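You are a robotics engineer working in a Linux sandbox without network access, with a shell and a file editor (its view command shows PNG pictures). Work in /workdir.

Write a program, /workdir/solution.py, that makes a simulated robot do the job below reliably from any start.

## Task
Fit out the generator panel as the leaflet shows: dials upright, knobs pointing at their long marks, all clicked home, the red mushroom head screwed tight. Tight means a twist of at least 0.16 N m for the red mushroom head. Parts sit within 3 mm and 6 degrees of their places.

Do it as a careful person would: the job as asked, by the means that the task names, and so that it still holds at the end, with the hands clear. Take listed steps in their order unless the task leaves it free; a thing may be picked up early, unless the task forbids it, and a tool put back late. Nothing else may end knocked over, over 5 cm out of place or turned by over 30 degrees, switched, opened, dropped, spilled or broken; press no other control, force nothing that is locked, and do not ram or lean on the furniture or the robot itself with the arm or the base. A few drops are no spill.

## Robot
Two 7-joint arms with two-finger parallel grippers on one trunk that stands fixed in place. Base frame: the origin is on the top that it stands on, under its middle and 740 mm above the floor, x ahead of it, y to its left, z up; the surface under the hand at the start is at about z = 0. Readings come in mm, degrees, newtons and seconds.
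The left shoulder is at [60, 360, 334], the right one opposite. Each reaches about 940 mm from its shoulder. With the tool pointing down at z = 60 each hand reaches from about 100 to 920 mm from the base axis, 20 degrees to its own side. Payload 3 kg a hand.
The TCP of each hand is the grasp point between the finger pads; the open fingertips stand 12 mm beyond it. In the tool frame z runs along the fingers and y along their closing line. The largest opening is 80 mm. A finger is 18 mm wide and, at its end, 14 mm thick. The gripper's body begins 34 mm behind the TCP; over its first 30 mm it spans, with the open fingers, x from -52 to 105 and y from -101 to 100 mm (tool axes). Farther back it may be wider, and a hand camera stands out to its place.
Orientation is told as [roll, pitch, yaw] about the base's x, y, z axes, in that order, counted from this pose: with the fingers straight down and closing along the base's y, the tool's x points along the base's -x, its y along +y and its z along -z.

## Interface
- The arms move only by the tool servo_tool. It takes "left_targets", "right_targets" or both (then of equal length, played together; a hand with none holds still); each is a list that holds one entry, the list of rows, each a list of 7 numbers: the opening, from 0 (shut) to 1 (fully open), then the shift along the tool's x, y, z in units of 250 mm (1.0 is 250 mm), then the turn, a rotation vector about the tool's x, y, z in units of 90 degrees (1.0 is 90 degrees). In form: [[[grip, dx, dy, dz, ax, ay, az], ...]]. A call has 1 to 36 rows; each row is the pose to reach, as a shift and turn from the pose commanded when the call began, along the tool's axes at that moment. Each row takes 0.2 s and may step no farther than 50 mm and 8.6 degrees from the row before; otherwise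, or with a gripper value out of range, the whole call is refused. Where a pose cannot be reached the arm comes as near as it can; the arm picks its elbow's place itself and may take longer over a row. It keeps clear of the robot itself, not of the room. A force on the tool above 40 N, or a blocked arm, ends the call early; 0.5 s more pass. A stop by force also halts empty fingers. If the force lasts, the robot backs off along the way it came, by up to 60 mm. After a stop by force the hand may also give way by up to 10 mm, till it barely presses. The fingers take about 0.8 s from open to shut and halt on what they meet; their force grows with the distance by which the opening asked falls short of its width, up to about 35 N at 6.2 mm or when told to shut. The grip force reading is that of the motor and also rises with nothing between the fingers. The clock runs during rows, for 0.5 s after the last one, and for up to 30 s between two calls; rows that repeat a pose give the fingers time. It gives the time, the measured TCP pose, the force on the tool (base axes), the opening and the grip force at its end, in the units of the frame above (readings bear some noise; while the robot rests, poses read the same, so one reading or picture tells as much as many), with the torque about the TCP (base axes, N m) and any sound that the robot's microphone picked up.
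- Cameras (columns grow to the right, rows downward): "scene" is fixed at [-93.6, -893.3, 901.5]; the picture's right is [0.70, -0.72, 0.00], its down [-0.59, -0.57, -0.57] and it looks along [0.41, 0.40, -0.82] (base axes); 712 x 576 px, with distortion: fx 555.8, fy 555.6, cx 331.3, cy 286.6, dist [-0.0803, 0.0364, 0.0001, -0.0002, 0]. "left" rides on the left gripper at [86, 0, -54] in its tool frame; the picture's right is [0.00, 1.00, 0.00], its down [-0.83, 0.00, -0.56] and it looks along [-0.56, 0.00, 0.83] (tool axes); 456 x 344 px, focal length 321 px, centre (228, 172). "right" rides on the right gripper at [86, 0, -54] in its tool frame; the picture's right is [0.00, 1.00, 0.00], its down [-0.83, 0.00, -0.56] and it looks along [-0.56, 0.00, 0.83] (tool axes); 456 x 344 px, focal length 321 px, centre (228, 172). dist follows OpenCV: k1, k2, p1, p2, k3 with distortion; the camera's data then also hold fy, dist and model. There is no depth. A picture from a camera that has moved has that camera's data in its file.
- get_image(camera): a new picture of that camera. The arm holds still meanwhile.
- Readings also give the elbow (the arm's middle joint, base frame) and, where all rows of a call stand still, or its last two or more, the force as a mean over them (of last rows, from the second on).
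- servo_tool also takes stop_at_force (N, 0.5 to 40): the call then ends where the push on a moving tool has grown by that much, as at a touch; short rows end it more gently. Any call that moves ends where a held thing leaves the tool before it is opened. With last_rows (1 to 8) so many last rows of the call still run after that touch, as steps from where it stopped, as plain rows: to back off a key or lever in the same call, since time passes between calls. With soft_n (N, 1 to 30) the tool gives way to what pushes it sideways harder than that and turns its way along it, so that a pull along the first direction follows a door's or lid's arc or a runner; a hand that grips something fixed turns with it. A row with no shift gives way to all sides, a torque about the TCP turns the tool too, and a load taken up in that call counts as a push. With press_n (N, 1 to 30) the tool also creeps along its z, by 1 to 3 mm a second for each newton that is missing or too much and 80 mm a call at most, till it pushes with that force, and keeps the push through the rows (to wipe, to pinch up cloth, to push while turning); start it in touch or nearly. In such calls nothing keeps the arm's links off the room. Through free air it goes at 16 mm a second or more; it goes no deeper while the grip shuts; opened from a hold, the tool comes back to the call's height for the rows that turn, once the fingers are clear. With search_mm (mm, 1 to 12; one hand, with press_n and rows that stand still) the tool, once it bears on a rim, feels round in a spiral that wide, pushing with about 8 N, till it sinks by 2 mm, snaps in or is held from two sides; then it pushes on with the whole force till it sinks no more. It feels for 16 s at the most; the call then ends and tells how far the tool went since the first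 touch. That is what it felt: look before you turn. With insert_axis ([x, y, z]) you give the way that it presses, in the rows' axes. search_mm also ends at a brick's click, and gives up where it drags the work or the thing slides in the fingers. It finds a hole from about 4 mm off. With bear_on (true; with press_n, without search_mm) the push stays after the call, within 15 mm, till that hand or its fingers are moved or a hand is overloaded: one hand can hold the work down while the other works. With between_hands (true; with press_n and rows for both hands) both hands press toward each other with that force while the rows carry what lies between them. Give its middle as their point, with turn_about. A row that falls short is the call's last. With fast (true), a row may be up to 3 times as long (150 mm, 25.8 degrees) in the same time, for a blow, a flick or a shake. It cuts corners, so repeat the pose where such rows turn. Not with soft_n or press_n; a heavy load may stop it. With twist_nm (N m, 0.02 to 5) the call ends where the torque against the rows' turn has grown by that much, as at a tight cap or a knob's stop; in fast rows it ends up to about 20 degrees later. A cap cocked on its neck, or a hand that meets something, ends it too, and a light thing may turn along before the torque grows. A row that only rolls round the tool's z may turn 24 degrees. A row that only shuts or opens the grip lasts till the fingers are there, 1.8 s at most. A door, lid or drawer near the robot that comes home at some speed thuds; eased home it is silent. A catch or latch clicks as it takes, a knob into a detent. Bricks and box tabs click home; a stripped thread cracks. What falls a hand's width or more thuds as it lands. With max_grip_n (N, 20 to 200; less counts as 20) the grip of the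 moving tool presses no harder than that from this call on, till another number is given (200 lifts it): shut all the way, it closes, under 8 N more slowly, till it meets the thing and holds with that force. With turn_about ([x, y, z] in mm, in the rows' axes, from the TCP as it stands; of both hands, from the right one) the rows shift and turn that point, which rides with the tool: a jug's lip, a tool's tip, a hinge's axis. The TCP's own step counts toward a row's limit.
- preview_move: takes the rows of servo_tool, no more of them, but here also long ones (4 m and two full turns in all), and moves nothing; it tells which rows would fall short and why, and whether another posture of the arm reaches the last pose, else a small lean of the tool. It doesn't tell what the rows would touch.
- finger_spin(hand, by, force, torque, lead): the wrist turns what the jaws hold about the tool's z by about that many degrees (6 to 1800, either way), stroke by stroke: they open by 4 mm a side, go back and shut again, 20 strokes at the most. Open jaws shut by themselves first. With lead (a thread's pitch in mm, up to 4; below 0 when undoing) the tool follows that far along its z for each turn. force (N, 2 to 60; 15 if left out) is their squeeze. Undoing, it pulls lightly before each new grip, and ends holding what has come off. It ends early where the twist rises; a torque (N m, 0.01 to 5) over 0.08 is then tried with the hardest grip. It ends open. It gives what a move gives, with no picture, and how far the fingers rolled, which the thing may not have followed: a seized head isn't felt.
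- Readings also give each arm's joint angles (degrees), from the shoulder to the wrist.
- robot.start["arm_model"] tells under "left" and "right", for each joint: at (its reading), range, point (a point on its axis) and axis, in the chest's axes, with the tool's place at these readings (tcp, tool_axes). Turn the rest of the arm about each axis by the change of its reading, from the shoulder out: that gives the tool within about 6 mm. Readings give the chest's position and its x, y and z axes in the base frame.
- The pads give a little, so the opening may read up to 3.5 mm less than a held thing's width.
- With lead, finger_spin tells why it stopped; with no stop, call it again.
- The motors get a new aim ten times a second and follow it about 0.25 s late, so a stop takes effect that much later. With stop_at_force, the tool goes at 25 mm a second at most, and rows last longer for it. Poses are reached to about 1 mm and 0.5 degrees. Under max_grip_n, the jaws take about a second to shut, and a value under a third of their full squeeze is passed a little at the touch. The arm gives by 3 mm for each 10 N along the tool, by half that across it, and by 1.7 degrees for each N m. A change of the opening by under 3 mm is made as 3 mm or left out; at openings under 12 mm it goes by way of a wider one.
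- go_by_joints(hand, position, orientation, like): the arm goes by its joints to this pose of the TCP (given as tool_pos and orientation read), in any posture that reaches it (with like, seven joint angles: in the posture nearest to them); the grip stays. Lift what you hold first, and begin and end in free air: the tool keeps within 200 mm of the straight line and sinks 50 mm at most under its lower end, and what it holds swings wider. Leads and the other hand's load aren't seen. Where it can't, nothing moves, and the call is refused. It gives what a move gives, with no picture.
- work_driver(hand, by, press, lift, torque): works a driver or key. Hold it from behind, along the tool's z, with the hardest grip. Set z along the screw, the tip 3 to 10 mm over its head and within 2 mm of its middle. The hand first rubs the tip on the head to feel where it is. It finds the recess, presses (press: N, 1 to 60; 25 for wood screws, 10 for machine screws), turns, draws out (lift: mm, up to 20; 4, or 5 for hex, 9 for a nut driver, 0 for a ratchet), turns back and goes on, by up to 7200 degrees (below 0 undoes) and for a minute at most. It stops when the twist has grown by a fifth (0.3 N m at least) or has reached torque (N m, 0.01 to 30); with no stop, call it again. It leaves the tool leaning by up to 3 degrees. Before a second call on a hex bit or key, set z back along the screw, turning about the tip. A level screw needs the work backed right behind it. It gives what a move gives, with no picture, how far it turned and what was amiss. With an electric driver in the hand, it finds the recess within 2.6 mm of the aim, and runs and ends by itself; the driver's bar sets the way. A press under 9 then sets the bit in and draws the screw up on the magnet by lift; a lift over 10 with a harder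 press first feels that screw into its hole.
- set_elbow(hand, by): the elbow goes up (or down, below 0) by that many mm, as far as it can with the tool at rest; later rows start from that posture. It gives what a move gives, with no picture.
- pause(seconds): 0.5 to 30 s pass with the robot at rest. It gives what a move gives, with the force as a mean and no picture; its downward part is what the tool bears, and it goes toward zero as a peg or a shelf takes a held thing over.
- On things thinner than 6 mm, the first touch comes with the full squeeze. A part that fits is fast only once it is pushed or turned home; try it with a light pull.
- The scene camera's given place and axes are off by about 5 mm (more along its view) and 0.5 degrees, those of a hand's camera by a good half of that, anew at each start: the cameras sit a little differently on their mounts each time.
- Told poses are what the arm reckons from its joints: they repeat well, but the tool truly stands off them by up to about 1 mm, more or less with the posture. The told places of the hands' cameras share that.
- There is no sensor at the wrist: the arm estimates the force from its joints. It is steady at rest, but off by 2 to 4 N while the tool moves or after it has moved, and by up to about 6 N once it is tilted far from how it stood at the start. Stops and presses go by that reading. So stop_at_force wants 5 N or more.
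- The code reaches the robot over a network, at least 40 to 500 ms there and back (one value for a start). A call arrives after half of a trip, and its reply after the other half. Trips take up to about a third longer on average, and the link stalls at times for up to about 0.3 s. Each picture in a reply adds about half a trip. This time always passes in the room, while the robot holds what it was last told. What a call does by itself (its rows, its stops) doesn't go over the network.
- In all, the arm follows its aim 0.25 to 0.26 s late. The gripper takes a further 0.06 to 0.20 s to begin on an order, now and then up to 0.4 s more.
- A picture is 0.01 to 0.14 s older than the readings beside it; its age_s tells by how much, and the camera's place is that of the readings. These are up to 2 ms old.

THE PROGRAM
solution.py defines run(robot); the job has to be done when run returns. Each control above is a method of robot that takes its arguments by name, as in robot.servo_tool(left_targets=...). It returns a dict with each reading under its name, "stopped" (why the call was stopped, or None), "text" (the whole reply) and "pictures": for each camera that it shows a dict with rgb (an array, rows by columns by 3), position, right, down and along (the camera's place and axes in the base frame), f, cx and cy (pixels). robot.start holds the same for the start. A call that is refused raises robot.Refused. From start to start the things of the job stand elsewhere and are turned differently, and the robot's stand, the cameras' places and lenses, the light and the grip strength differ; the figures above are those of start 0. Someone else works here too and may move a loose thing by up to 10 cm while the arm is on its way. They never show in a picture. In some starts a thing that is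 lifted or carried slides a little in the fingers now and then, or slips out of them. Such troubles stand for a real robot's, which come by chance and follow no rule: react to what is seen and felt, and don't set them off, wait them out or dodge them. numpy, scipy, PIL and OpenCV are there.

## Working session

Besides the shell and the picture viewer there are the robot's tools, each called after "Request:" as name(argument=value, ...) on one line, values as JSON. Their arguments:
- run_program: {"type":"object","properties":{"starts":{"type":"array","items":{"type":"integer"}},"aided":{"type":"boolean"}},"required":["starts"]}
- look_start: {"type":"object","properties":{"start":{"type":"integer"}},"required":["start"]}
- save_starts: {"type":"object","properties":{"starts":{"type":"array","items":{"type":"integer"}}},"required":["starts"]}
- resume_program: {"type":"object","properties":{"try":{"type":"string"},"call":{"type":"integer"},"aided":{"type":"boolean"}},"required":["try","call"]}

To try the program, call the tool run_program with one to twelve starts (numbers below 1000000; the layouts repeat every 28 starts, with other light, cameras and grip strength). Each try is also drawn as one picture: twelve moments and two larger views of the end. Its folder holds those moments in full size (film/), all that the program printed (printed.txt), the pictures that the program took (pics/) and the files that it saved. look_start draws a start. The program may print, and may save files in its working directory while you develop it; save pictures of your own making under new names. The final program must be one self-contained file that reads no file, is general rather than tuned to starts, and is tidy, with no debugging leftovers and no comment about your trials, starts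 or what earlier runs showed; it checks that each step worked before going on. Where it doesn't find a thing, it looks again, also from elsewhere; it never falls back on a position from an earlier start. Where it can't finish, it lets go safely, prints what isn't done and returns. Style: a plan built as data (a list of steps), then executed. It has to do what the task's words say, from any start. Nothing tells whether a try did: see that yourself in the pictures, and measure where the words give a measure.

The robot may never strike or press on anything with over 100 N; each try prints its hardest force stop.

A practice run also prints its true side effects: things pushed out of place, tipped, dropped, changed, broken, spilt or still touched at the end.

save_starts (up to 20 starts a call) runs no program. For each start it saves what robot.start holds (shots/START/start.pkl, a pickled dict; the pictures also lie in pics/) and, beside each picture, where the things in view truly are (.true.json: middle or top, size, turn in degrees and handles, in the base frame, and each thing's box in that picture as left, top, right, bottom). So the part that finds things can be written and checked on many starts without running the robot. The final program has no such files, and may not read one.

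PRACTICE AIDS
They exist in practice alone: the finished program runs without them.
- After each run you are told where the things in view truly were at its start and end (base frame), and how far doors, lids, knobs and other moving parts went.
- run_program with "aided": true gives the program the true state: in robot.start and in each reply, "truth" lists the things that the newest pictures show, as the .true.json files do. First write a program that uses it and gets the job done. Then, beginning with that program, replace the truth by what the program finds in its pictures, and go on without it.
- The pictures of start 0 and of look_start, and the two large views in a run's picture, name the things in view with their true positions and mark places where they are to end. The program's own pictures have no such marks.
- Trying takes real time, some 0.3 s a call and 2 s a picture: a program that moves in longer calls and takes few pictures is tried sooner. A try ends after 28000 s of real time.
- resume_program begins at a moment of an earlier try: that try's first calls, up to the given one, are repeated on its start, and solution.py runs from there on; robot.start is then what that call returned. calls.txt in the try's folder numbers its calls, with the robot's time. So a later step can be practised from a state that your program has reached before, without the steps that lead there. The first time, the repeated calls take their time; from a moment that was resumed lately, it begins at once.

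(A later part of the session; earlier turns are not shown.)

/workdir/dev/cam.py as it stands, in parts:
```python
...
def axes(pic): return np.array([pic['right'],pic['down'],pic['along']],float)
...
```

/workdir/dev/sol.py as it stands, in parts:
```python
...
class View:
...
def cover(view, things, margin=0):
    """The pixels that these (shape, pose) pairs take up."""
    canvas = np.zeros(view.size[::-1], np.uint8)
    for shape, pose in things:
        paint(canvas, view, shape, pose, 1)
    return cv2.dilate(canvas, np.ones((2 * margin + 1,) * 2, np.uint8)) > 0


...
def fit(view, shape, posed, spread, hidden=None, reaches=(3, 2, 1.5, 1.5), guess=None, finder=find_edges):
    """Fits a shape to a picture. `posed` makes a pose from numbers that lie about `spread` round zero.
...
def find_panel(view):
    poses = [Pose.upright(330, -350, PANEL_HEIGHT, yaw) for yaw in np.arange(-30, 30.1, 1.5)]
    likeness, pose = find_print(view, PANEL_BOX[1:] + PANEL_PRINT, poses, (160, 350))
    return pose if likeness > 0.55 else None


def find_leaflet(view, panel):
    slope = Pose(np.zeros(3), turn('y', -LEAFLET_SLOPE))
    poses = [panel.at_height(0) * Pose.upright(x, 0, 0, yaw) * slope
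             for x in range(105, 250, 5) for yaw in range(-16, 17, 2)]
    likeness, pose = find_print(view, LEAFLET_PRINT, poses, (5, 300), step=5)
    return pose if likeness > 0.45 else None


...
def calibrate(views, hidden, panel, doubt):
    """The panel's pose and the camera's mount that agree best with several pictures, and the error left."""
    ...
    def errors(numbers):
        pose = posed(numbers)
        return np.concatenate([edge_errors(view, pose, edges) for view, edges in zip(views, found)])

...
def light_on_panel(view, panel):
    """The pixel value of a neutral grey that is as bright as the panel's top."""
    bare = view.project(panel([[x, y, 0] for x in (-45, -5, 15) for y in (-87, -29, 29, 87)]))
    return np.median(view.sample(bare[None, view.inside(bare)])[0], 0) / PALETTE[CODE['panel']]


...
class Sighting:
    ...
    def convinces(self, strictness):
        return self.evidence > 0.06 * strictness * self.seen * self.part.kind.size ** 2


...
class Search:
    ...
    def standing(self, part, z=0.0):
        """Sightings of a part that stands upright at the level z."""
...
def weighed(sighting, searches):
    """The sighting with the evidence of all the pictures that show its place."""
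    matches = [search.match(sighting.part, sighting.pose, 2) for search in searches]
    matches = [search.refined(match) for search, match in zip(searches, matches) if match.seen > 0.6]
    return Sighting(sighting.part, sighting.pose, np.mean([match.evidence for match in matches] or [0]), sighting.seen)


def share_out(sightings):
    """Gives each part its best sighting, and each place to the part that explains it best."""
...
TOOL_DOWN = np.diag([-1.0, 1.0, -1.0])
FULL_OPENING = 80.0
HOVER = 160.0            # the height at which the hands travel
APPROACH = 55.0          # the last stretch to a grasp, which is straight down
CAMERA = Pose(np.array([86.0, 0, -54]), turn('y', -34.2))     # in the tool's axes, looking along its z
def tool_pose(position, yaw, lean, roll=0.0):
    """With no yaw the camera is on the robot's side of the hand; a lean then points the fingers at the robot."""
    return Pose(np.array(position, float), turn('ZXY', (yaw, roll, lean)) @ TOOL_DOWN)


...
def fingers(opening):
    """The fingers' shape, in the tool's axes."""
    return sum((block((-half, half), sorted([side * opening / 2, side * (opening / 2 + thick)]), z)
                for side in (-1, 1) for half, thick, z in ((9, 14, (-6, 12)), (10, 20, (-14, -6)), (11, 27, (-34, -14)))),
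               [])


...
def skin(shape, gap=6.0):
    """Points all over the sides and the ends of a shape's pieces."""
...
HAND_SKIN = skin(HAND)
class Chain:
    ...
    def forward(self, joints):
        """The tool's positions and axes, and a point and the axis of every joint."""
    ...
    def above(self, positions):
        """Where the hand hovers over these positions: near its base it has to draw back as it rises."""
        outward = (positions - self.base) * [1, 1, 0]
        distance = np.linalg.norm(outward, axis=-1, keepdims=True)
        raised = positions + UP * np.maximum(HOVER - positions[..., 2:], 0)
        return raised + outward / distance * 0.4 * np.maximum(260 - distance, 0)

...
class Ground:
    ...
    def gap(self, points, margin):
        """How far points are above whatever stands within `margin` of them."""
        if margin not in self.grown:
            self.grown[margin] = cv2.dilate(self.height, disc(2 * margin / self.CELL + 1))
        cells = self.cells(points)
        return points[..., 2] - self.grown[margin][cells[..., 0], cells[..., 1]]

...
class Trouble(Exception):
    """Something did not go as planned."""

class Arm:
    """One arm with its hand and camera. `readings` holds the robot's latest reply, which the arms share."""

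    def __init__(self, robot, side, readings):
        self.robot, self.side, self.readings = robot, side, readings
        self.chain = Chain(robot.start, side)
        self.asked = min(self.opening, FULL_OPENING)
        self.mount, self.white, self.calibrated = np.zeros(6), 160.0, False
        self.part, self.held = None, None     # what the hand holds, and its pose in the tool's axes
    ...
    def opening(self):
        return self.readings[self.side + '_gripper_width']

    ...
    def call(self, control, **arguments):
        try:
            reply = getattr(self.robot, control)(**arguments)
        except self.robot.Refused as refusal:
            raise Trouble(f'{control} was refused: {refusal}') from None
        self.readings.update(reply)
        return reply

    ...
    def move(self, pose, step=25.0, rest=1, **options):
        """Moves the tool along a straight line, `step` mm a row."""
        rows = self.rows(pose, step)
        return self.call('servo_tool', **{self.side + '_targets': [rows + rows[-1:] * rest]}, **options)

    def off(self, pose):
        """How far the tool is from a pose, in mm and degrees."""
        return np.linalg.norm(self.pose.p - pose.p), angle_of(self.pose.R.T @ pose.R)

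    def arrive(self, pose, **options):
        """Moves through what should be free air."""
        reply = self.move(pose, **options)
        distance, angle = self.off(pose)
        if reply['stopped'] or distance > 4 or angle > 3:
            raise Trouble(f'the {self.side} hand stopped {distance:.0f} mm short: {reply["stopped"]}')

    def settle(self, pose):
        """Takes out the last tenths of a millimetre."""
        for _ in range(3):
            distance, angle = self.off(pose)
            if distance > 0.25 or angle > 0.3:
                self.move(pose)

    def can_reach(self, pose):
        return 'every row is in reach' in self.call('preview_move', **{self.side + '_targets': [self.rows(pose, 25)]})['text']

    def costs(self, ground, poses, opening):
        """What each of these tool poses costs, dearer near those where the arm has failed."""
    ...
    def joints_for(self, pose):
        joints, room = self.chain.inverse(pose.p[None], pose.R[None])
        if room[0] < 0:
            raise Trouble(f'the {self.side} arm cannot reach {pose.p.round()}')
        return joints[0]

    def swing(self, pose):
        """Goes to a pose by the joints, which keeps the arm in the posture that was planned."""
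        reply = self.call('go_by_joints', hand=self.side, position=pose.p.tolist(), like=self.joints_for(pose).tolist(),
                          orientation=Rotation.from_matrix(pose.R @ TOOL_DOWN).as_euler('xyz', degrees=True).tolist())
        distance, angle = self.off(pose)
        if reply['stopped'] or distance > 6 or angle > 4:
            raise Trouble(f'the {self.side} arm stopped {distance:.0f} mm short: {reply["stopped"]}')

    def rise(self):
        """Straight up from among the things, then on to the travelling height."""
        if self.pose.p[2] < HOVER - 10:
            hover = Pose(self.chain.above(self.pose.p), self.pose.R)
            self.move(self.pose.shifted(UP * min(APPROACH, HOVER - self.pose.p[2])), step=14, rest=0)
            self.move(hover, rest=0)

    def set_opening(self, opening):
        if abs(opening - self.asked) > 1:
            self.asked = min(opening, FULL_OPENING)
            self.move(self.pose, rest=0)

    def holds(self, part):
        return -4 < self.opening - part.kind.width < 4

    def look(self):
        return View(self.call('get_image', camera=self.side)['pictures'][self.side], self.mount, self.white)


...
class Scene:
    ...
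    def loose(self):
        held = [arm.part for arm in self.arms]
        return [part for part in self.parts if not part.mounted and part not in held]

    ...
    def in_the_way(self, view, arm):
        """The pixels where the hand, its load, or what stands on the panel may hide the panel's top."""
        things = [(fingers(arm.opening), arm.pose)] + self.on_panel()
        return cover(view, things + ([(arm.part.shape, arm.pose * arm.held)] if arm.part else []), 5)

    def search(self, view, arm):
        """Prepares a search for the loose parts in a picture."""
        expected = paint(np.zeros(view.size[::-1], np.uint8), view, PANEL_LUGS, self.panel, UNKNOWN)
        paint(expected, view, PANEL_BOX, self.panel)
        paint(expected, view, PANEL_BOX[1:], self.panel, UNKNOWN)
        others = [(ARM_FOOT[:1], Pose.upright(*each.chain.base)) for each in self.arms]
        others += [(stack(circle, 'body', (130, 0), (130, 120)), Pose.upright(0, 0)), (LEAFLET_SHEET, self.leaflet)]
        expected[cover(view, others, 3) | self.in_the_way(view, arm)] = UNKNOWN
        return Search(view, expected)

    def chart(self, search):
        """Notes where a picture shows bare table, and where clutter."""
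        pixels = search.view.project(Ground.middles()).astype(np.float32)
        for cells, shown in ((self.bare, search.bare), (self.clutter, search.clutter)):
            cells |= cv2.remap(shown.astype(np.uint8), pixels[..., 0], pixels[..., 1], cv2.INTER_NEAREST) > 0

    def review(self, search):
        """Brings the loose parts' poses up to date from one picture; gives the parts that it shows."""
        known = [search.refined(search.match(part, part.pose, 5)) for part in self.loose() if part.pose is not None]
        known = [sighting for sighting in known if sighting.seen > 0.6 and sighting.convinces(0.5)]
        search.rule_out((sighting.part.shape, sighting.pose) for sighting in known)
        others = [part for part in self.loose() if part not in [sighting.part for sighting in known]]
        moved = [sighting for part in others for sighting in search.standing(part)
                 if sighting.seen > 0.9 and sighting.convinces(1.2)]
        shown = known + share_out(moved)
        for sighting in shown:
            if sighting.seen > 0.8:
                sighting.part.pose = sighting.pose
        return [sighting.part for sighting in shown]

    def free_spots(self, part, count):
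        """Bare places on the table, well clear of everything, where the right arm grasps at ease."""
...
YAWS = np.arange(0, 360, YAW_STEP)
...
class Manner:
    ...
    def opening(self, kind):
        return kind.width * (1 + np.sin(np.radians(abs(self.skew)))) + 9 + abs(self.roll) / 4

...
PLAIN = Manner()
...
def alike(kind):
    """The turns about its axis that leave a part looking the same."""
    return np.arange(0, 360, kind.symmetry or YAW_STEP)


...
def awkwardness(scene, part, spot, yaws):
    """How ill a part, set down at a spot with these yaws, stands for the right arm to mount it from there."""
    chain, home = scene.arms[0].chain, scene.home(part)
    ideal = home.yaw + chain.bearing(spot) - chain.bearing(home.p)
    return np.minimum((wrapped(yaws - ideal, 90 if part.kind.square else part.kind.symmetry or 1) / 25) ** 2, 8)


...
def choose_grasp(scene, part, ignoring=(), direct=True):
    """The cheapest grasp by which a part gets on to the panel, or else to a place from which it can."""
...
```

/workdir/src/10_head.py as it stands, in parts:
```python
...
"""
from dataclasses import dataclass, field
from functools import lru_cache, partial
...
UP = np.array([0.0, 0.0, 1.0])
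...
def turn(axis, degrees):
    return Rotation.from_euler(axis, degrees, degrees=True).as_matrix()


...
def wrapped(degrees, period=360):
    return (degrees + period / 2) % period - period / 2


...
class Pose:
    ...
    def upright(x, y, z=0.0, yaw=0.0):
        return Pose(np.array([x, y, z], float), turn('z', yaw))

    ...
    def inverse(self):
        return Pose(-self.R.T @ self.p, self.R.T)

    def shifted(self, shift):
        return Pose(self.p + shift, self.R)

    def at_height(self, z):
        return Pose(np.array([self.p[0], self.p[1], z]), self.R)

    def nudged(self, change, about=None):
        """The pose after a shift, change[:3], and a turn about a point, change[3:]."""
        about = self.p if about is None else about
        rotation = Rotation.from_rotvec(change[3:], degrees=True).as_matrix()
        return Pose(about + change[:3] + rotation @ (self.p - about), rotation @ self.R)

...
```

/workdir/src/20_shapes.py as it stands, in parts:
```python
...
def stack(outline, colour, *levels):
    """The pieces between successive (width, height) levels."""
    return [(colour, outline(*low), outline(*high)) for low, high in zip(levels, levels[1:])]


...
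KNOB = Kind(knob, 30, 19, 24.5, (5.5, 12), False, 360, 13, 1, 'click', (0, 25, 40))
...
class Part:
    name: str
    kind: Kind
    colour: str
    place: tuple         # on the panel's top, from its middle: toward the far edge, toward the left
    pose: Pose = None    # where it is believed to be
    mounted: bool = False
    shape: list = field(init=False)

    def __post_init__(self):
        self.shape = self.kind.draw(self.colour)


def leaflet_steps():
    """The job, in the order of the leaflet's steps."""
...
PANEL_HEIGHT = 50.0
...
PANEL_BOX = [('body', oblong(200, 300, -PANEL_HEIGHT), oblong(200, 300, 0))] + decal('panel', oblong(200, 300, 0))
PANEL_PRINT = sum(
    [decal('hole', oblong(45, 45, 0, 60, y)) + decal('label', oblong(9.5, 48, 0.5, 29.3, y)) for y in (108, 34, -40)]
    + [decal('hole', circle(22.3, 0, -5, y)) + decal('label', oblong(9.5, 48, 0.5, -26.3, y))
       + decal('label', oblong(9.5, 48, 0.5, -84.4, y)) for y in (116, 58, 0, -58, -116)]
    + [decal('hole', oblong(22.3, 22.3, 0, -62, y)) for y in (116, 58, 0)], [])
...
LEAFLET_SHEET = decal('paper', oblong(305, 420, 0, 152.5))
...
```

View /workdir/start0/pics/000_scene.png

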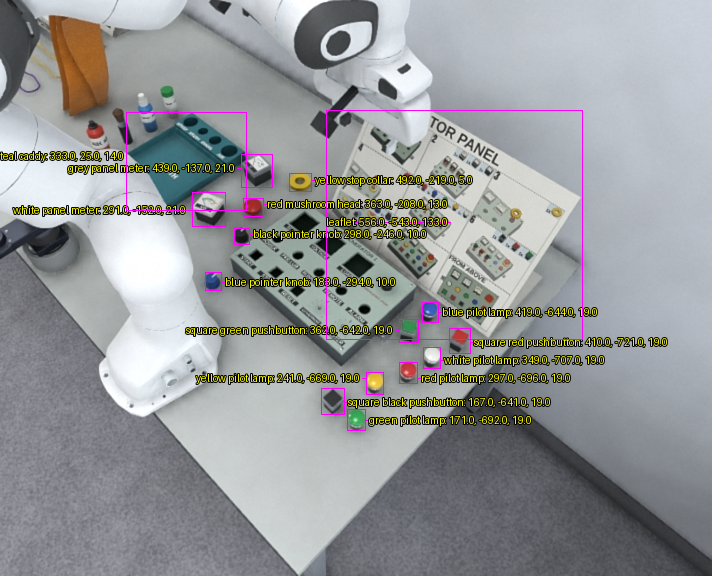

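```bash
cd /workdir; cat > src/60_look.py <<'EOF'


# ---------------------------------------------------------------- getting about and looking round

PARKING = {'left': tool_pose((450, 250, 480), 0, 0), 'right': tool_pose((165, -745, 330), -75, 0)}
PANEL_SEARCH = ((330, -350), (330, -200), (330, -500))
CALIBRATION_VIEWS = ((270, 25, 60), (270, 34, 0), (270, 25, -60), (200, 8, 0))      # distance, lean, yaw
SURVEY_ROUNDS = (((-140, 260), (110, 260), (70, 0), (100, -240), (-140, -240)),     # from the panel's middle
                 ((0, -330), (-60, -170), (-60, 190), (0, 400), (150, 170), (-150, 400)))


def camera_on(target, distance, yaw, lean):
    """The tool's pose in which its camera looks at a point."""
    tool = tool_pose((0, 0, 0), yaw, lean)
    return tool.shifted(target - tool(CAMERA([0, 0, distance])))


def way_is_clear(ground, arm, start, end):
    """Whether the hand and its load keep well off things while the joints turn from one posture to another."""
    positions, R = arm.chain.forward(np.linspace(start, end, 25)[1:-1])[:2]
    load = [arm.held(skin(arm.part.shape))] if arm.part else []
    points = np.vstack([HAND_SKIN[::3], skin(fingers(arm.opening))] + load)
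    placed = positions[:, None] + points @ R.transpose(0, 2, 1)
    return ground.gap(placed, 3).min() > 0 and ground.gap(placed[3:-3], 15).min() > 15


def travel(scene, arm, pose):
    """Takes a hand through the air to a pose at or above the travelling height."""
    for other in scene.arms:
        if other is not arm and other.off(PARKING[other.side])[0] > 20:
            swing_over(scene, other, PARKING[other.side])
    swing_over(scene, arm, pose)


def swing_over(scene, arm, pose):
    arm.rise()
    if max(arm.off(pose)) < 2:
        return
    ground, goal = scene.ground(), arm.joints_for(pose)
    highs = [tool_pose(arm.chain.base + turn('z', bearing) @ [380, 0, 340], bearing, 10)
             for bearing in (arm.chain.bearing(arm.pose.p), arm.chain.bearing(pose.p))]
    for stops in ([], highs[:1], highs[1:], highs):
        postures = [arm.joints] + [arm.joints_for(stop) for stop in stops] + [goal]
        if all(way_is_clear(ground, arm, *leg) for leg in zip(postures, postures[1:])):
            break
    for stop in stops + [pose]:
        arm.swing(stop)


def look_at(scene, arm, target, distance, lean=34, yaw=None):
    """A picture of a point, taken as nearly from the wished place as the arm can manage."""
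    yaw = arm.chain.bearing(target) if yaw is None else yaw
    changes = np.array([(nearer, turned, tipped) for nearer in (0, 50) for turned in range(-90, 91, 15)
                        for tipped in range(-40, 21, 10)])
    poses = [camera_on(target, distance - nearer, yaw + turned, lean + tipped) for nearer, turned, tipped in changes]
    cost = arm.costs(scene.ground(), poses, FULL_OPENING) + ((changes / [25, 20, 8]) ** 2).sum(1)
    cost[[pose.p[2] < HOVER - 5 for pose in poses]] = np.inf
    for k in np.argsort(cost)[:min(4, np.isfinite(cost).sum())]:
        try:
            travel(scene, arm, poses[k])
            return arm.look()
        except Trouble:
            arm.failures.append(poses[k])
    raise Trouble(f'the {arm.side} camera cannot get a view of {target.round()}')


def clear_the_view(scene):
    """Lifts the left hand off the work and parks it."""
    left = scene.arms[1]
    left.move(left.pose.at_height(PARKING['left'].p[2]), rest=0)
    left.move(PARKING['left'], step=40)
    swing_over(scene, left, PARKING['left'])


def calibrate_camera(scene, arm, doubt):
    """Learns from the panel's print how a hand's camera sits on its mount; gives the panel's pose."""
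    views, hidden = [], []
    near_end = (arm.chain.base - scene.panel.p) * [1, 1, 0]
    target = scene.panel.p + near_end * max(0, 1 - 520 / np.linalg.norm(near_end))
    for distance, lean, yaw in CALIBRATION_VIEWS:
        views.append(look_at(scene, arm, target, distance, lean, arm.chain.bearing(target) + yaw))
        hidden.append(scene.in_the_way(views[-1], arm))
    panel, mount, error = calibrate(views, hidden, scene.panel, doubt)
    if error > 0.5:
        raise Trouble(f'the pictures of the panel disagree by {error:.1f} pixels')
    arm.mount, arm.calibrated = mount, True
    arm.white = arm.white * np.median([light_on_panel(view, panel) for view in views[:3]], 0)
    return panel


def locate_panel(scene):
    right = scene.arms[0]
    for spot in PANEL_SEARCH:
        scene.panel = find_panel(look_at(scene, right, np.array([*spot, PANEL_HEIGHT]), 420))
        if scene.panel is not None:
            scene.panel = calibrate_camera(scene, right, doubt=20)
            scene.table = [arm.chain.base for arm in scene.arms] + list(scene.panel(PANEL_BOX[0][1]))
            return
    raise Trouble('the panel is not in sight')


def locate_leaflet(scene):
    """The leaflet stands behind the panel, where the hands have to keep off it."""
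    for aside in (0, 90, -90):
        view = look_at(scene, scene.arms[0], scene.panel([260, aside, 80]), 430, lean=-8, yaw=scene.panel.yaw)
        scene.leaflet = find_leaflet(view, scene.panel)
        if scene.leaflet is not None:
            return
    raise Trouble('the leaflet is not in sight')


def search_from_above(scene, target, distance):
    right = scene.arms[0]
    right.set_opening(FULL_OPENING)
    search = scene.search(look_at(scene, right, target * [1, 1, 0], distance), right)
    scene.chart(search)
    return search


def survey(scene):
    """Finds the loose parts on the table."""
    searches, sightings = [], []
    between = (scene.panel.p + scene.arms[0].chain.base) / 2
    for spots in SURVEY_ROUNDS:
        for target in [between] + [scene.panel([*spot, 0]) for spot in spots]:
            with suppress(Trouble):
                searches.append(search_from_above(scene, target, 400))
                sightings += [sighting for part in scene.loose() for sighting in searches[-1].standing(part)]
        found = [sighting for sighting in share_out([weighed(sighting, searches) for sighting in sightings])
                 if sighting.convinces(0.8)]
        for sighting in found:
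            sighting.part.pose = sighting.pose
            scene.table.append(sighting.pose.p)
        if len(found) == len(scene.loose()):
            break


def locate(scene, part):
    """Looks for a part that is not where it was: round that place first, then all over the table."""
    near = [] if part.pose is None else [(part.pose.p + [x, y, 0], 330) for x, y in
                                         ((0, 0), (0, 110), (0, -110), (-110, 0), (90, 0))]
    for target, distance in near + [(scene.panel([*spot, 0]), 400) for spot in sum(SURVEY_ROUNDS, ())]:
        with suppress(Trouble):
            if part in scene.review(search_from_above(scene, target, distance)):
                return
    raise Trouble(f'the {part.name} is not in sight')
EOF
cat > src/70_handle.py <<'EOF'


# ---------------------------------------------------------------- picking up and setting down

class Displaced(Trouble):
    """A part was not where the plan had it."""


def go_above(scene, arm, tool):
    try:
        travel(scene, arm, Pose(arm.chain.above(tool.p), tool.R))
    except Trouble:
        arm.failures.append(tool)
        raise


def come_down(arm, tool, height):
    """From the travelling height to so far over a pose, once it is sure that the arm gets all the way there."""
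    arm.arrive(tool.shifted(UP * min(max(height, APPROACH), HOVER - tool.p[2])), rest=0)
    if not arm.can_reach(tool):
        arm.failures.append(tool)
        raise Trouble(f'the {arm.side} arm would fall short')
    if height < APPROACH:
        arm.arrive(tool.shifted(UP * height), step=5, stop_at_force=10)


def pick(scene, part, grasp):
    arm = grasp.arm
    if not arm.calibrated:
        calibrate_camera(scene, arm, doubt=0.7)
    planned = part.pose * grasp.tool
    go_above(scene, arm, planned)
    arm.asked = grasp.opening
    come_down(arm, planned, APPROACH)
    if part not in scene.review(scene.search(arm.look(), arm)):
        part.lost = True
        raise Displaced(f'the {part.name} is gone from its place')
    tool = part.pose * grasp.tool
    if np.linalg.norm(tool.p - planned.p) > 6 or np.isinf(arm.costs(scene.ground(part), [tool], grasp.opening)[0]):
        raise Displaced(f'things have shifted round the {part.name}')
    part.lost = True
    arm.arrive(tool, step=5, stop_at_force=8)
    arm.settle(tool, 0.6)
    arm.set_opening(0)
    if not arm.holds(part):
        arm.set_opening(grasp.opening)
        raise Trouble(f'the fingers missed the {part.name}')
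    miss = (tool.p - arm.pose.p) @ tool.R
    arm.part, arm.held, part.lost = part, grasp.held.shifted(miss * [1, 0, 1]), False
    arm.rise()


def check_hold(arm):
    """Notes where the load is, so that the search for it begins there if it has slipped out."""
    part = arm.part
    if not arm.holds(part):
        part.lost, arm.part = True, None
        raise Trouble(f'the {part.name} slipped out of the fingers')
    part.pose = arm.pose * arm.held


def cheapest_pose(scene, arm, poses, extra=0.0):
    """Of these poses for the load, the one that the arm brings it to most easily; None if there is none."""
    tools = [pose * arm.held.inverse() for pose in poses]
    cost = arm.costs(scene.ground(arm.part), tools, PLAIN.opening(arm.part.kind)) + extra if poses else [np.inf]
    return poses[np.argmin(cost)] if np.isfinite(np.min(cost)) else None


def let_go(arm, pose):
    """Opens the fingers and leaves the load in this pose."""
    arm.part.pose, opening = pose, PLAIN.opening(arm.part.kind)
    arm.set_opening(opening)
    arm.part = None
    arm.rise()


def set_down(scene, arm):
    """Stands the load on a free spot of the table, turned as suits its next grasp."""
    part = arm.part
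    spots = scene.free_spots(part, 5)
    pose = cheapest_pose(scene, arm, [Pose.upright(*spot, yaw) for spot in spots for yaw in YAWS],
                         np.ravel([awkwardness(scene, part, spot, YAWS) + k for k, spot in enumerate(spots)]))
    if pose is None:
        raise Trouble(f'there is no place to set the {part.name} down')
    tool = pose * arm.held.inverse()
    go_above(scene, arm, tool)
    check_hold(arm)
    come_down(arm, tool, 12)
    check_hold(arm)
    arm.move(tool.shifted(-3 * UP), step=1.5, stop_at_force=6)
    let_go(arm, pose)


# ---------------------------------------------------------------- mounting

STANDOFF = 12.0


def panel_seen(scene, arm, view):
    """The panel as this picture has it, which takes out the arm's own small errors."""
    def posed(numbers):
        return scene.panel.nudged(np.r_[numbers[:3], 0, 0, numbers[3]], about=arm.pose.p)

    numbers, share = fit(view, PANEL_PRINT, posed, (1.5, 1.5, 1, 0.3), scene.in_the_way(view, arm), (6, 3, 2),
                         finder=panel_edges)
    return posed(numbers) if share > 0.3 else scene.panel


def load_seen(arm, view):
    """How the load sits in the fingers, in the tool's axes."""
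    kind, believed = arm.part.kind, arm.pose * arm.held

    def posed(numbers):
        about_fingers = turn('y', numbers[3])
        held = Pose(about_fingers @ arm.held.p + numbers[:3], about_fingers @ arm.held.R @ turn('z', numbers[4]))
        return arm.pose * held

    hidden = cover(view, [(fingers(arm.opening), arm.pose)], 3)
    spread = (0.7, 0.3, 0.4, 0.4, 5 if kind is KNOB else 0.1)
    numbers, share = fit(view, arm.part.shape, posed, spread, hidden, (5, 3, 2, 1.5))
    return arm.pose.inverse() * (posed(numbers) if share > 0.35 else believed)


def line_up(scene, arm, spin):
    """Brings the load just over its place, by sight; gives the tool's pose with the load home."""
    part = arm.part
    check_hold(arm)
    view = arm.look()
    panel = panel_seen(scene, arm, view)
    arm.held = load_seen(arm, view)
    tool = scene.home(part, panel) * spin * arm.held.inverse()
    arm.settle(tool.shifted(UP * (part.kind.entry - part.kind.home + 2.5)), 0.25)
    return tool


def short_of(arm, tool):
    return arm.pose.p[2] - tool.p[2]


def press(arm, tool, height, step, force):
    """Moves straight down to so far over a pose, or until the push has grown by `force`."""
    return arm.move(tool.shifted(UP * height), step=step, rest=0, stop_at_force=force)


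def feel_in(arm, tool, force):
    """Feels round for the opening from the rim that the load has caught on."""
    return arm.move(arm.pose, rest=3, press_n=force, search_mm=2.5, insert_axis=(-UP @ tool.R).tolist())


def clicked(replies):
    sounds = re.findall(r'snap|pop', ' '.join(reply['text'] for reply in replies))
    return sounds[-1:] == ['snap']


def click_home(arm, tool):
    replies = [press(arm, tool, 3, 1.5, 12)]
    if short_of(arm, tool) > 6:
        replies.append(feel_in(arm, tool, 12))
        tool = arm.pose.at_height(tool.p[2])
        if short_of(arm, tool) > arm.part.kind.entry - arm.part.kind.home - 4:
            return False
        if short_of(arm, tool) > 5:
            replies.append(press(arm, tool, 3, 1.5, 14))
    for force in (22, 30):
        if not clicked(replies):
            replies.append(press(arm, tool, -10, 0.6, force))
            arm.move(arm.pose.shifted(UP * (0 if clicked(replies) else 3)), rest=0)
    return clicked(replies)


def lay_on(arm, tool):
    press(arm, tool, -2, 1.5, 8)
    return short_of(arm, tool) < 2.5


def screw_on(arm, tool):
    kind = arm.part.kind
    press(arm, tool, 3, 1.0, 7)
    if short_of(arm, tool) > kind.entry - kind.home + 2:
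        return False
    for _ in range(6):
        reply = arm.call('finger_spin', hand=arm.side, by=1500, lead=1.25, force=20, torque=0.4)
        if reply['stopped'] and abs(reply['fingers rolled']) <= 3:
            break
    arm.asked = arm.opening
    return bool(reply['stopped']) and short_of(arm, tool) < 3


FASTENINGS = {'click': click_home, 'loose': lay_on, 'thread': screw_on}


def mount(scene, arm):
    """Fits the load to the panel; gives False if it cannot get there in this grasp."""
    part = arm.part
    kind, home = part.kind, scene.home(part)
    pose = cheapest_pose(scene, arm, [home * Pose.upright(0, 0, 0, yaw) for yaw in alike(kind)])
    if pose is None:
        return False
    spin, tool = home.inverse() * pose, pose * arm.held.inverse()
    go_above(scene, arm, tool)
    check_hold(arm)
    come_down(arm, tool, kind.entry - kind.home + STANDOFF)
    for _ in range(3):
        tool = line_up(scene, arm, spin)
        if FASTENINGS[kind.fastening](arm, tool):
            part.mounted = True
            let_go(arm, pose)
            return True
        arm.move(arm.pose.at_height(tool.p[2] + kind.entry - kind.home + STANDOFF), step=4)
    return False


def plan_grasp(scene, part):
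    """A part to take up next and how: the one that is wanted, or a neighbour that is in its way."""
    grasp = choose_grasp(scene, part)
    if grasp.arm:
        return part, grasp
    for other in scene.loose():
        if other is not part and other.pose is not None and np.linalg.norm(other.pose.p - part.pose.p) < 130:
            if choose_grasp(scene, part, ignoring=[other]).arm:
                grasp = choose_grasp(scene, other, direct=False)
                if grasp.arm:
                    return other, grasp
    raise GiveUp(f'no hand can get at the {part.name}')


def fit_part(scene, part):
    """Works at one part till it is on the panel, from whatever state the last try has left."""
    trouble = None
    for _ in range(10):
        try:
            for arm in scene.arms:
                if arm.part:
                    set_down(scene, arm)
            if part.lost or part.pose is None:
                locate(scene, part)
            taken, grasp = plan_grasp(scene, part)
            pick(scene, taken, grasp)
            if grasp.direct and mount(scene, grasp.arm):
                return
        except Trouble as error:
            trouble = error
            print(f'{part.name}: {trouble}')
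    raise GiveUp(trouble or 'it does not go home')
EOF
cat > src/80_plan.py <<'EOF'


# ---------------------------------------------------------------- the plan

def withdraw(scene):
    for arm in scene.arms:
        if arm.part:
            set_down(scene, arm)
        swing_over(scene, arm, PARKING[arm.side])


@dataclass
class Step:
    name: str
    action: callable
    vital: bool = False      # nothing can go on without it


def make_plan(scene):
    return [Step('park the left arm', clear_the_view),
            Step('find the panel', locate_panel, vital=True),
            Step('find the leaflet', locate_leaflet, vital=True),
            Step('find the parts', survey),
            *(Step(f'fit the {part.name}', partial(fit_part, part=part)) for part in scene.parts),
            Step('take the hands away', withdraw)]


def run(robot):
    readings = dict(robot.start)
    scene = Scene(leaflet_steps(), [Arm(robot, side, readings) for side in ('right', 'left')])
    for step in make_plan(scene):
        try:
            step.action(scene)
        except (Trouble, GiveUp) as trouble:
            print(f'Not done: {step.name}: {trouble}')
            if step.vital:
                return
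EOF
python - <<'EOF'
import re
def sub(f,a,b):
    s=open(f).read();assert s.count(a)==1,(f,a,s.count(a));open(f,'w').write(s.replace(a,b))
sub('src/10_head.py',"from dataclasses","import re\nfrom contextlib import suppress\nfrom dataclasses")
sub('src/20_shapes.py',"    mounted: bool = False\n","    lost: bool = False   # whether it has to be looked for again\n    mounted: bool = False\n")
sub('src/50_arm.py','''class Arm:''','''class GiveUp(Exception):
    """A step cannot be finished."""


class Arm:''')
sub('src/50_arm.py','''    def settle(self, pose):
        """Takes out the last tenths of a millimetre."""
        for _ in range(3):
            distance, angle = self.off(pose)
            if distance > 0.25 or angle > 0.3:
                self.move(pose)
''','''    def settle(self, pose, within):
        """Takes out the last tenths of a millimetre."""
        for _ in range(3):
            if max(self.off(pose)) > within:
                self.move(pose, step=5)
''')
sub('src/55_scene.py',"""                sighting.part.pose = sighting.pose
""","""                sighting.part.pose, sighting.part.lost = sighting.pose, False
""")
sub('src/55_scene.py',"""                 if sighting.seen > 0.9 and sighting.convinces(1.2)]""","""                 if sighting.seen > 0.9 and sighting.convinces(1.2)
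                 and (part.lost or part.pose is None or np.linalg.norm(sighting.pose.p - part.pose.p) < 130)]""")
sub('src/55_scene.py',"""        others += [(stack(circle, 'body', (130, 0), (130, 120)), Pose.upright(0, 0)), (LEAFLET_SHEET, self.leaflet)]""","""        others += [(stack(circle, 'body', (130, 0), (130, 120)), Pose.upright(0, 0)), (LEAFLET_SHEET, self.leaflet)]""")
EOF
cat > dev/debug.py <<'EOF'


# ================= DEBUG (dev only)
import time as _time, pickle as _pickle, traceback as _tb
np.set_printoptions(precision=1, suppress=True, linewidth=200)
_D = dict(n=0, truth={}, t0=_time.time(), log=None, scene=None, pic=0)
_TN={'black meter':'black panel meter','grey meter':'grey panel meter','white meter':'white panel meter','yellow collar':'yellow stop collar','red mushroom head':'red mushroom head','black knob':'black pointer knob','blue knob':'blue pointer knob'}
for _c in('white','yellow','green','blue','red'): _TN[_c+' lamp']=_c+' pilot lamp'
for _c in('green','red','black'): _TN[_c+' button']='square '+_c+' pushbutton'
def _log(*a):
    if _D['log'] is None: _D['log'] = open('log.txt', 'w')
    print('[%3d %4.0fs]' % (_D['n'], _time.time() - _D['t0']), *a, file=_D['log'], flush=True)
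_print = print
def print(*a, **k):
    _print(*a, **k)
    if 'file' not in k: _log('PRINT', *a)
def _desc(pose):
    y, r, l = Rotation.from_matrix(pose.R @ TOOL_DOWN).as_euler('ZXY', degrees=True)
    return '%s y%.1f l%.1f r%.1f' % (pose.p, y, l, r)
_call = Arm.call
def _call2(self, control, **a):
    _D['n'] += 1
    try: r = _call(self, control, **a)
    except Trouble as e:
        _log('  ', self.side[0], control, 'REFUSED', e); raise
    opts = {k: (np.round(v, 1) if k != 'hand' else '') for k, v in a.items() if 'targets' not in k and k not in ('camera', 'hand', 'position', 'orientation', 'like')}
    extra = [l for l in r['text'].split('\n') if not l.startswith(('left_', 'right_', 'chest', 't:', 'truth', 'stopped')) and l.strip()]
    if control == 'get_image':
        _D['pic'] += 1
        _D['truth'] = {x['name']: x for x in r.get('truth') or []}
        sc = _D['scene']
        _pickle.dump(dict(pic=r['pictures'][self.side], truth=_D['truth'], side=self.side, pose=(self.pose.p, self.pose.R), opening=self.opening,
                          mount=self.mount, white=self.white, part=self.part and self.part.name, held=self.held and (self.held.p, self.held.R),
                          panel=sc.panel and (sc.panel.p, sc.panel.R), leaflet=sc.leaflet and (sc.leaflet.p, sc.leaflet.R),
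                          parts={p.name: (p.pose and (p.pose.p, p.pose.R), p.mounted, p.lost) for p in sc.parts}), open('p%03d.pkl' % _D['pic'], 'wb'))
        _log('  ', self.side[0], 'PIC p%03d' % _D['pic'])
    elif control == 'preview_move':
        if 'every row is in reach' not in r['text']: _log('  ', self.side[0], 'preview', r['text'][:400].replace('\n', '|'))
    else:
        _log('  ', self.side[0], control[:5], _desc(self.pose), 'w%.1f' % self.opening, 'F', np.array(r[self.side + '_contact_force']), opts or '',
             'STOP ' + str(r['stopped'])[:70] if r['stopped'] else '', ' | '.join(extra)[:200])
    return r
Arm.call = _call2
def _err(part, pose):
    t = _D['truth'].get(_TN[part.name])
    if not t: return 'no truth'
    mid = pose([0, 0, part.kind.height / 2])
    return 'err %s yaw %.1f tilt %.1f/%s foot %.1f/%s' % (mid - t['centre'], wrapped(pose.yaw - t['yaw'] - 90, part.kind.symmetry or 1e-9), pose.tilt, t['tilt'], pose.p[2], t['foot_top_z'][0])
def _wrap(name, after=None, before=None, owner=None):
    f = getattr(owner, name) if owner else globals()[name]
    def g(*a, **k):
        t = _time.time()
        if before: before(*a, **k)
        r = f(*a, **k)
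        if after: _log(name, after(r, *a, **k), '(%.1fs)' % (_time.time() - t))
        return r
    setattr(owner, name, g) if owner else globals().__setitem__(name, g)
_wrap('find_panel', lambda r, *a: r and (r.p, r.yaw))
_wrap('find_leaflet', lambda r, *a: r and (r.p, r.yaw, _D['truth'].get('leaflet', {}).get('centre'), _D['truth'].get('leaflet', {}).get('yaw')))
_wrap('calibrate', lambda r, *a: '%s yaw %.2f mount %s err %.2f' % (r[0].p, r[0].yaw, [round(float(x), 2) for x in r[1]], r[2]))
_wrap('survey', lambda r, sc: '\n' + '\n'.join('     %s %s' % (p.name, p.pose and (p.pose.p, round(p.pose.yaw))) for p in sc.parts))
_wrap('review', lambda r, sc, se: '; '.join(p.name + (' ' + _err(p, p.pose) if p is _D.get('target') else '') for p in r), owner=Scene)
def _pg(r, sc, part):
    _D['target'] = r[0]
    return '%s cost %.1f %s %s %s' % (r[0].name, r[1].cost, r[1].arm.side, _desc(r[0].pose * r[1].tool), 'direct' if r[1].direct else 'RELAY')
_wrap('plan_grasp', _pg)
_wrap('panel_seen', lambda r, sc, arm, v: 'shift at place %s yaw %.2f' % (r([*arm.part.place, 0]) - sc.panel([*arm.part.place, 0]), r.yaw - sc.panel.yaw))
_wrap('load_seen', lambda r, arm, v: '%s: prior %s || fit %s || change %s' % (arm.part.name, _err(arm.part, arm.pose * arm.held), _err(arm.part, arm.pose * r), (arm.pose * r).p - (arm.pose * arm.held).p))
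_wrap('fit_part', before=lambda sc, part: _log('=====', part.name))
_wrap('feel_in', before=lambda *a: _log('FEEL_IN'))
_wrap('make_plan', before=lambda sc: _D.__setitem__('scene', sc))
_run = run
def run(robot):
    _D['t0'] = _time.time()
    try: _run(robot)
    except Exception:
        _log(_tb.format_exc()); raise
    finally: _log('END')
EOF
cat > build.sh <<'EOF'
#!/bin/bash
# ./build.sh -> clean solution.py ; ./build.sh d -> with debug wrapper ; always refreshes dev/sol.py
cd /workdir; cat src/*.py > dev/sol.py
if [ "$1" = d ]; then cat src/*.py dev/debug.py $2 > solution.py; else cat src/*.py > solution.py; fi
python -m pyflakes dev/sol.py 2>/dev/null; python -c "import ast;ast.parse(open('solution.py').read())"
EOF
./build.sh d; cd dev; python -c "import sol"
```

```text
(no output)
```

Request:
run_program(starts=[3], aided=true)

```text
start 3: the program ran to its end; ended at 1188 s after 698 calls; force stops 1, the hardest at 40 N; side effects: none; picture: runs/019_start3/film.png
truly, at the start (base frame, mm): yellow stop collar middle [433.0, -156.0, 5.0], turned -101.0 degrees; black panel meter middle [118.0, -129.0, 21.0], turned -82.0 degrees; grey panel meter middle [516.0, -98.0, 21.0], turned -104.0 degrees; white panel meter middle [397.0, -66.0, 21.0], turned -92.0 degrees; white pilot lamp middle [459.0, -503.0, 19.0], turned -104.0 degrees; yellow pilot lamp middle [264.0, -546.0, 19.0], turned -85.0 degrees; green pilot lamp middle [187.0, -631.0, 19.0], turned -97.0 degrees; blue pilot lamp middle [463.0, -563.0, 19.0], turned -105.0 degrees; red pilot lamp middle [262.0, -599.0, 19.0], turned -118.0 degrees; square green pushbutton middle [370.0, -576.0, 19.0], turned -81.0 degrees; square red pushbutton middle [413.0,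 -636.0, 19.0], turned -79.0 degrees; square black pushbutton middle [173.0, -508.0, 19.0], turned -109.0 degrees; black pointer knob middle [185.0, -216.0, 10.0], turned -78.0 degrees; blue pointer knob middle [317.0, -71.0, 10.0], turned -70.0 degrees; red mushroom head middle [354.0, -135.0, 13.0], turned -101.0 degrees; teal caddy middle [333.0, 125.0, 14.0], turned -90.0 degrees
truly, at the end (base frame, mm): black pointer knob middle [268.0, -408.0, 60.0], turned -90.0 degrees; blue pointer knob middle [268.0, -466.0, 60.0], turned -89.0 degrees; red mushroom head middle [498.0, -459.0, 17.0], turned -136.0 degrees; swab tube middle [433.0, 280.0, 40.0], turned -90.0 degrees; small spray bottle middle [366.0, 280.0, 50.0], turned -90.0 degrees
red mushroom head: the red mushroom head slipped out of the fingers
red mushroom head: the red mushroom head is not in sight
red mushroom head: the red mushroom head is not in sight
red mushroom head: the red mushroom head is not in sight
red mushroom head: the red mushroom head is not in sight
red mushroom head: the red mushroom head is not in sight
red mushroom head: the red mushroom head is not in sight
red mushroom head: the red mushroom head is not in sight
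red mushroom head: the red mushroom head is not in sight
red mushroom head: the red mushroom head is not in sight
Not done: fit the red mushroom head: the red mushroom head is not in sight
black knob: go_by_joints was refused: it found no way there; nothing moved
```

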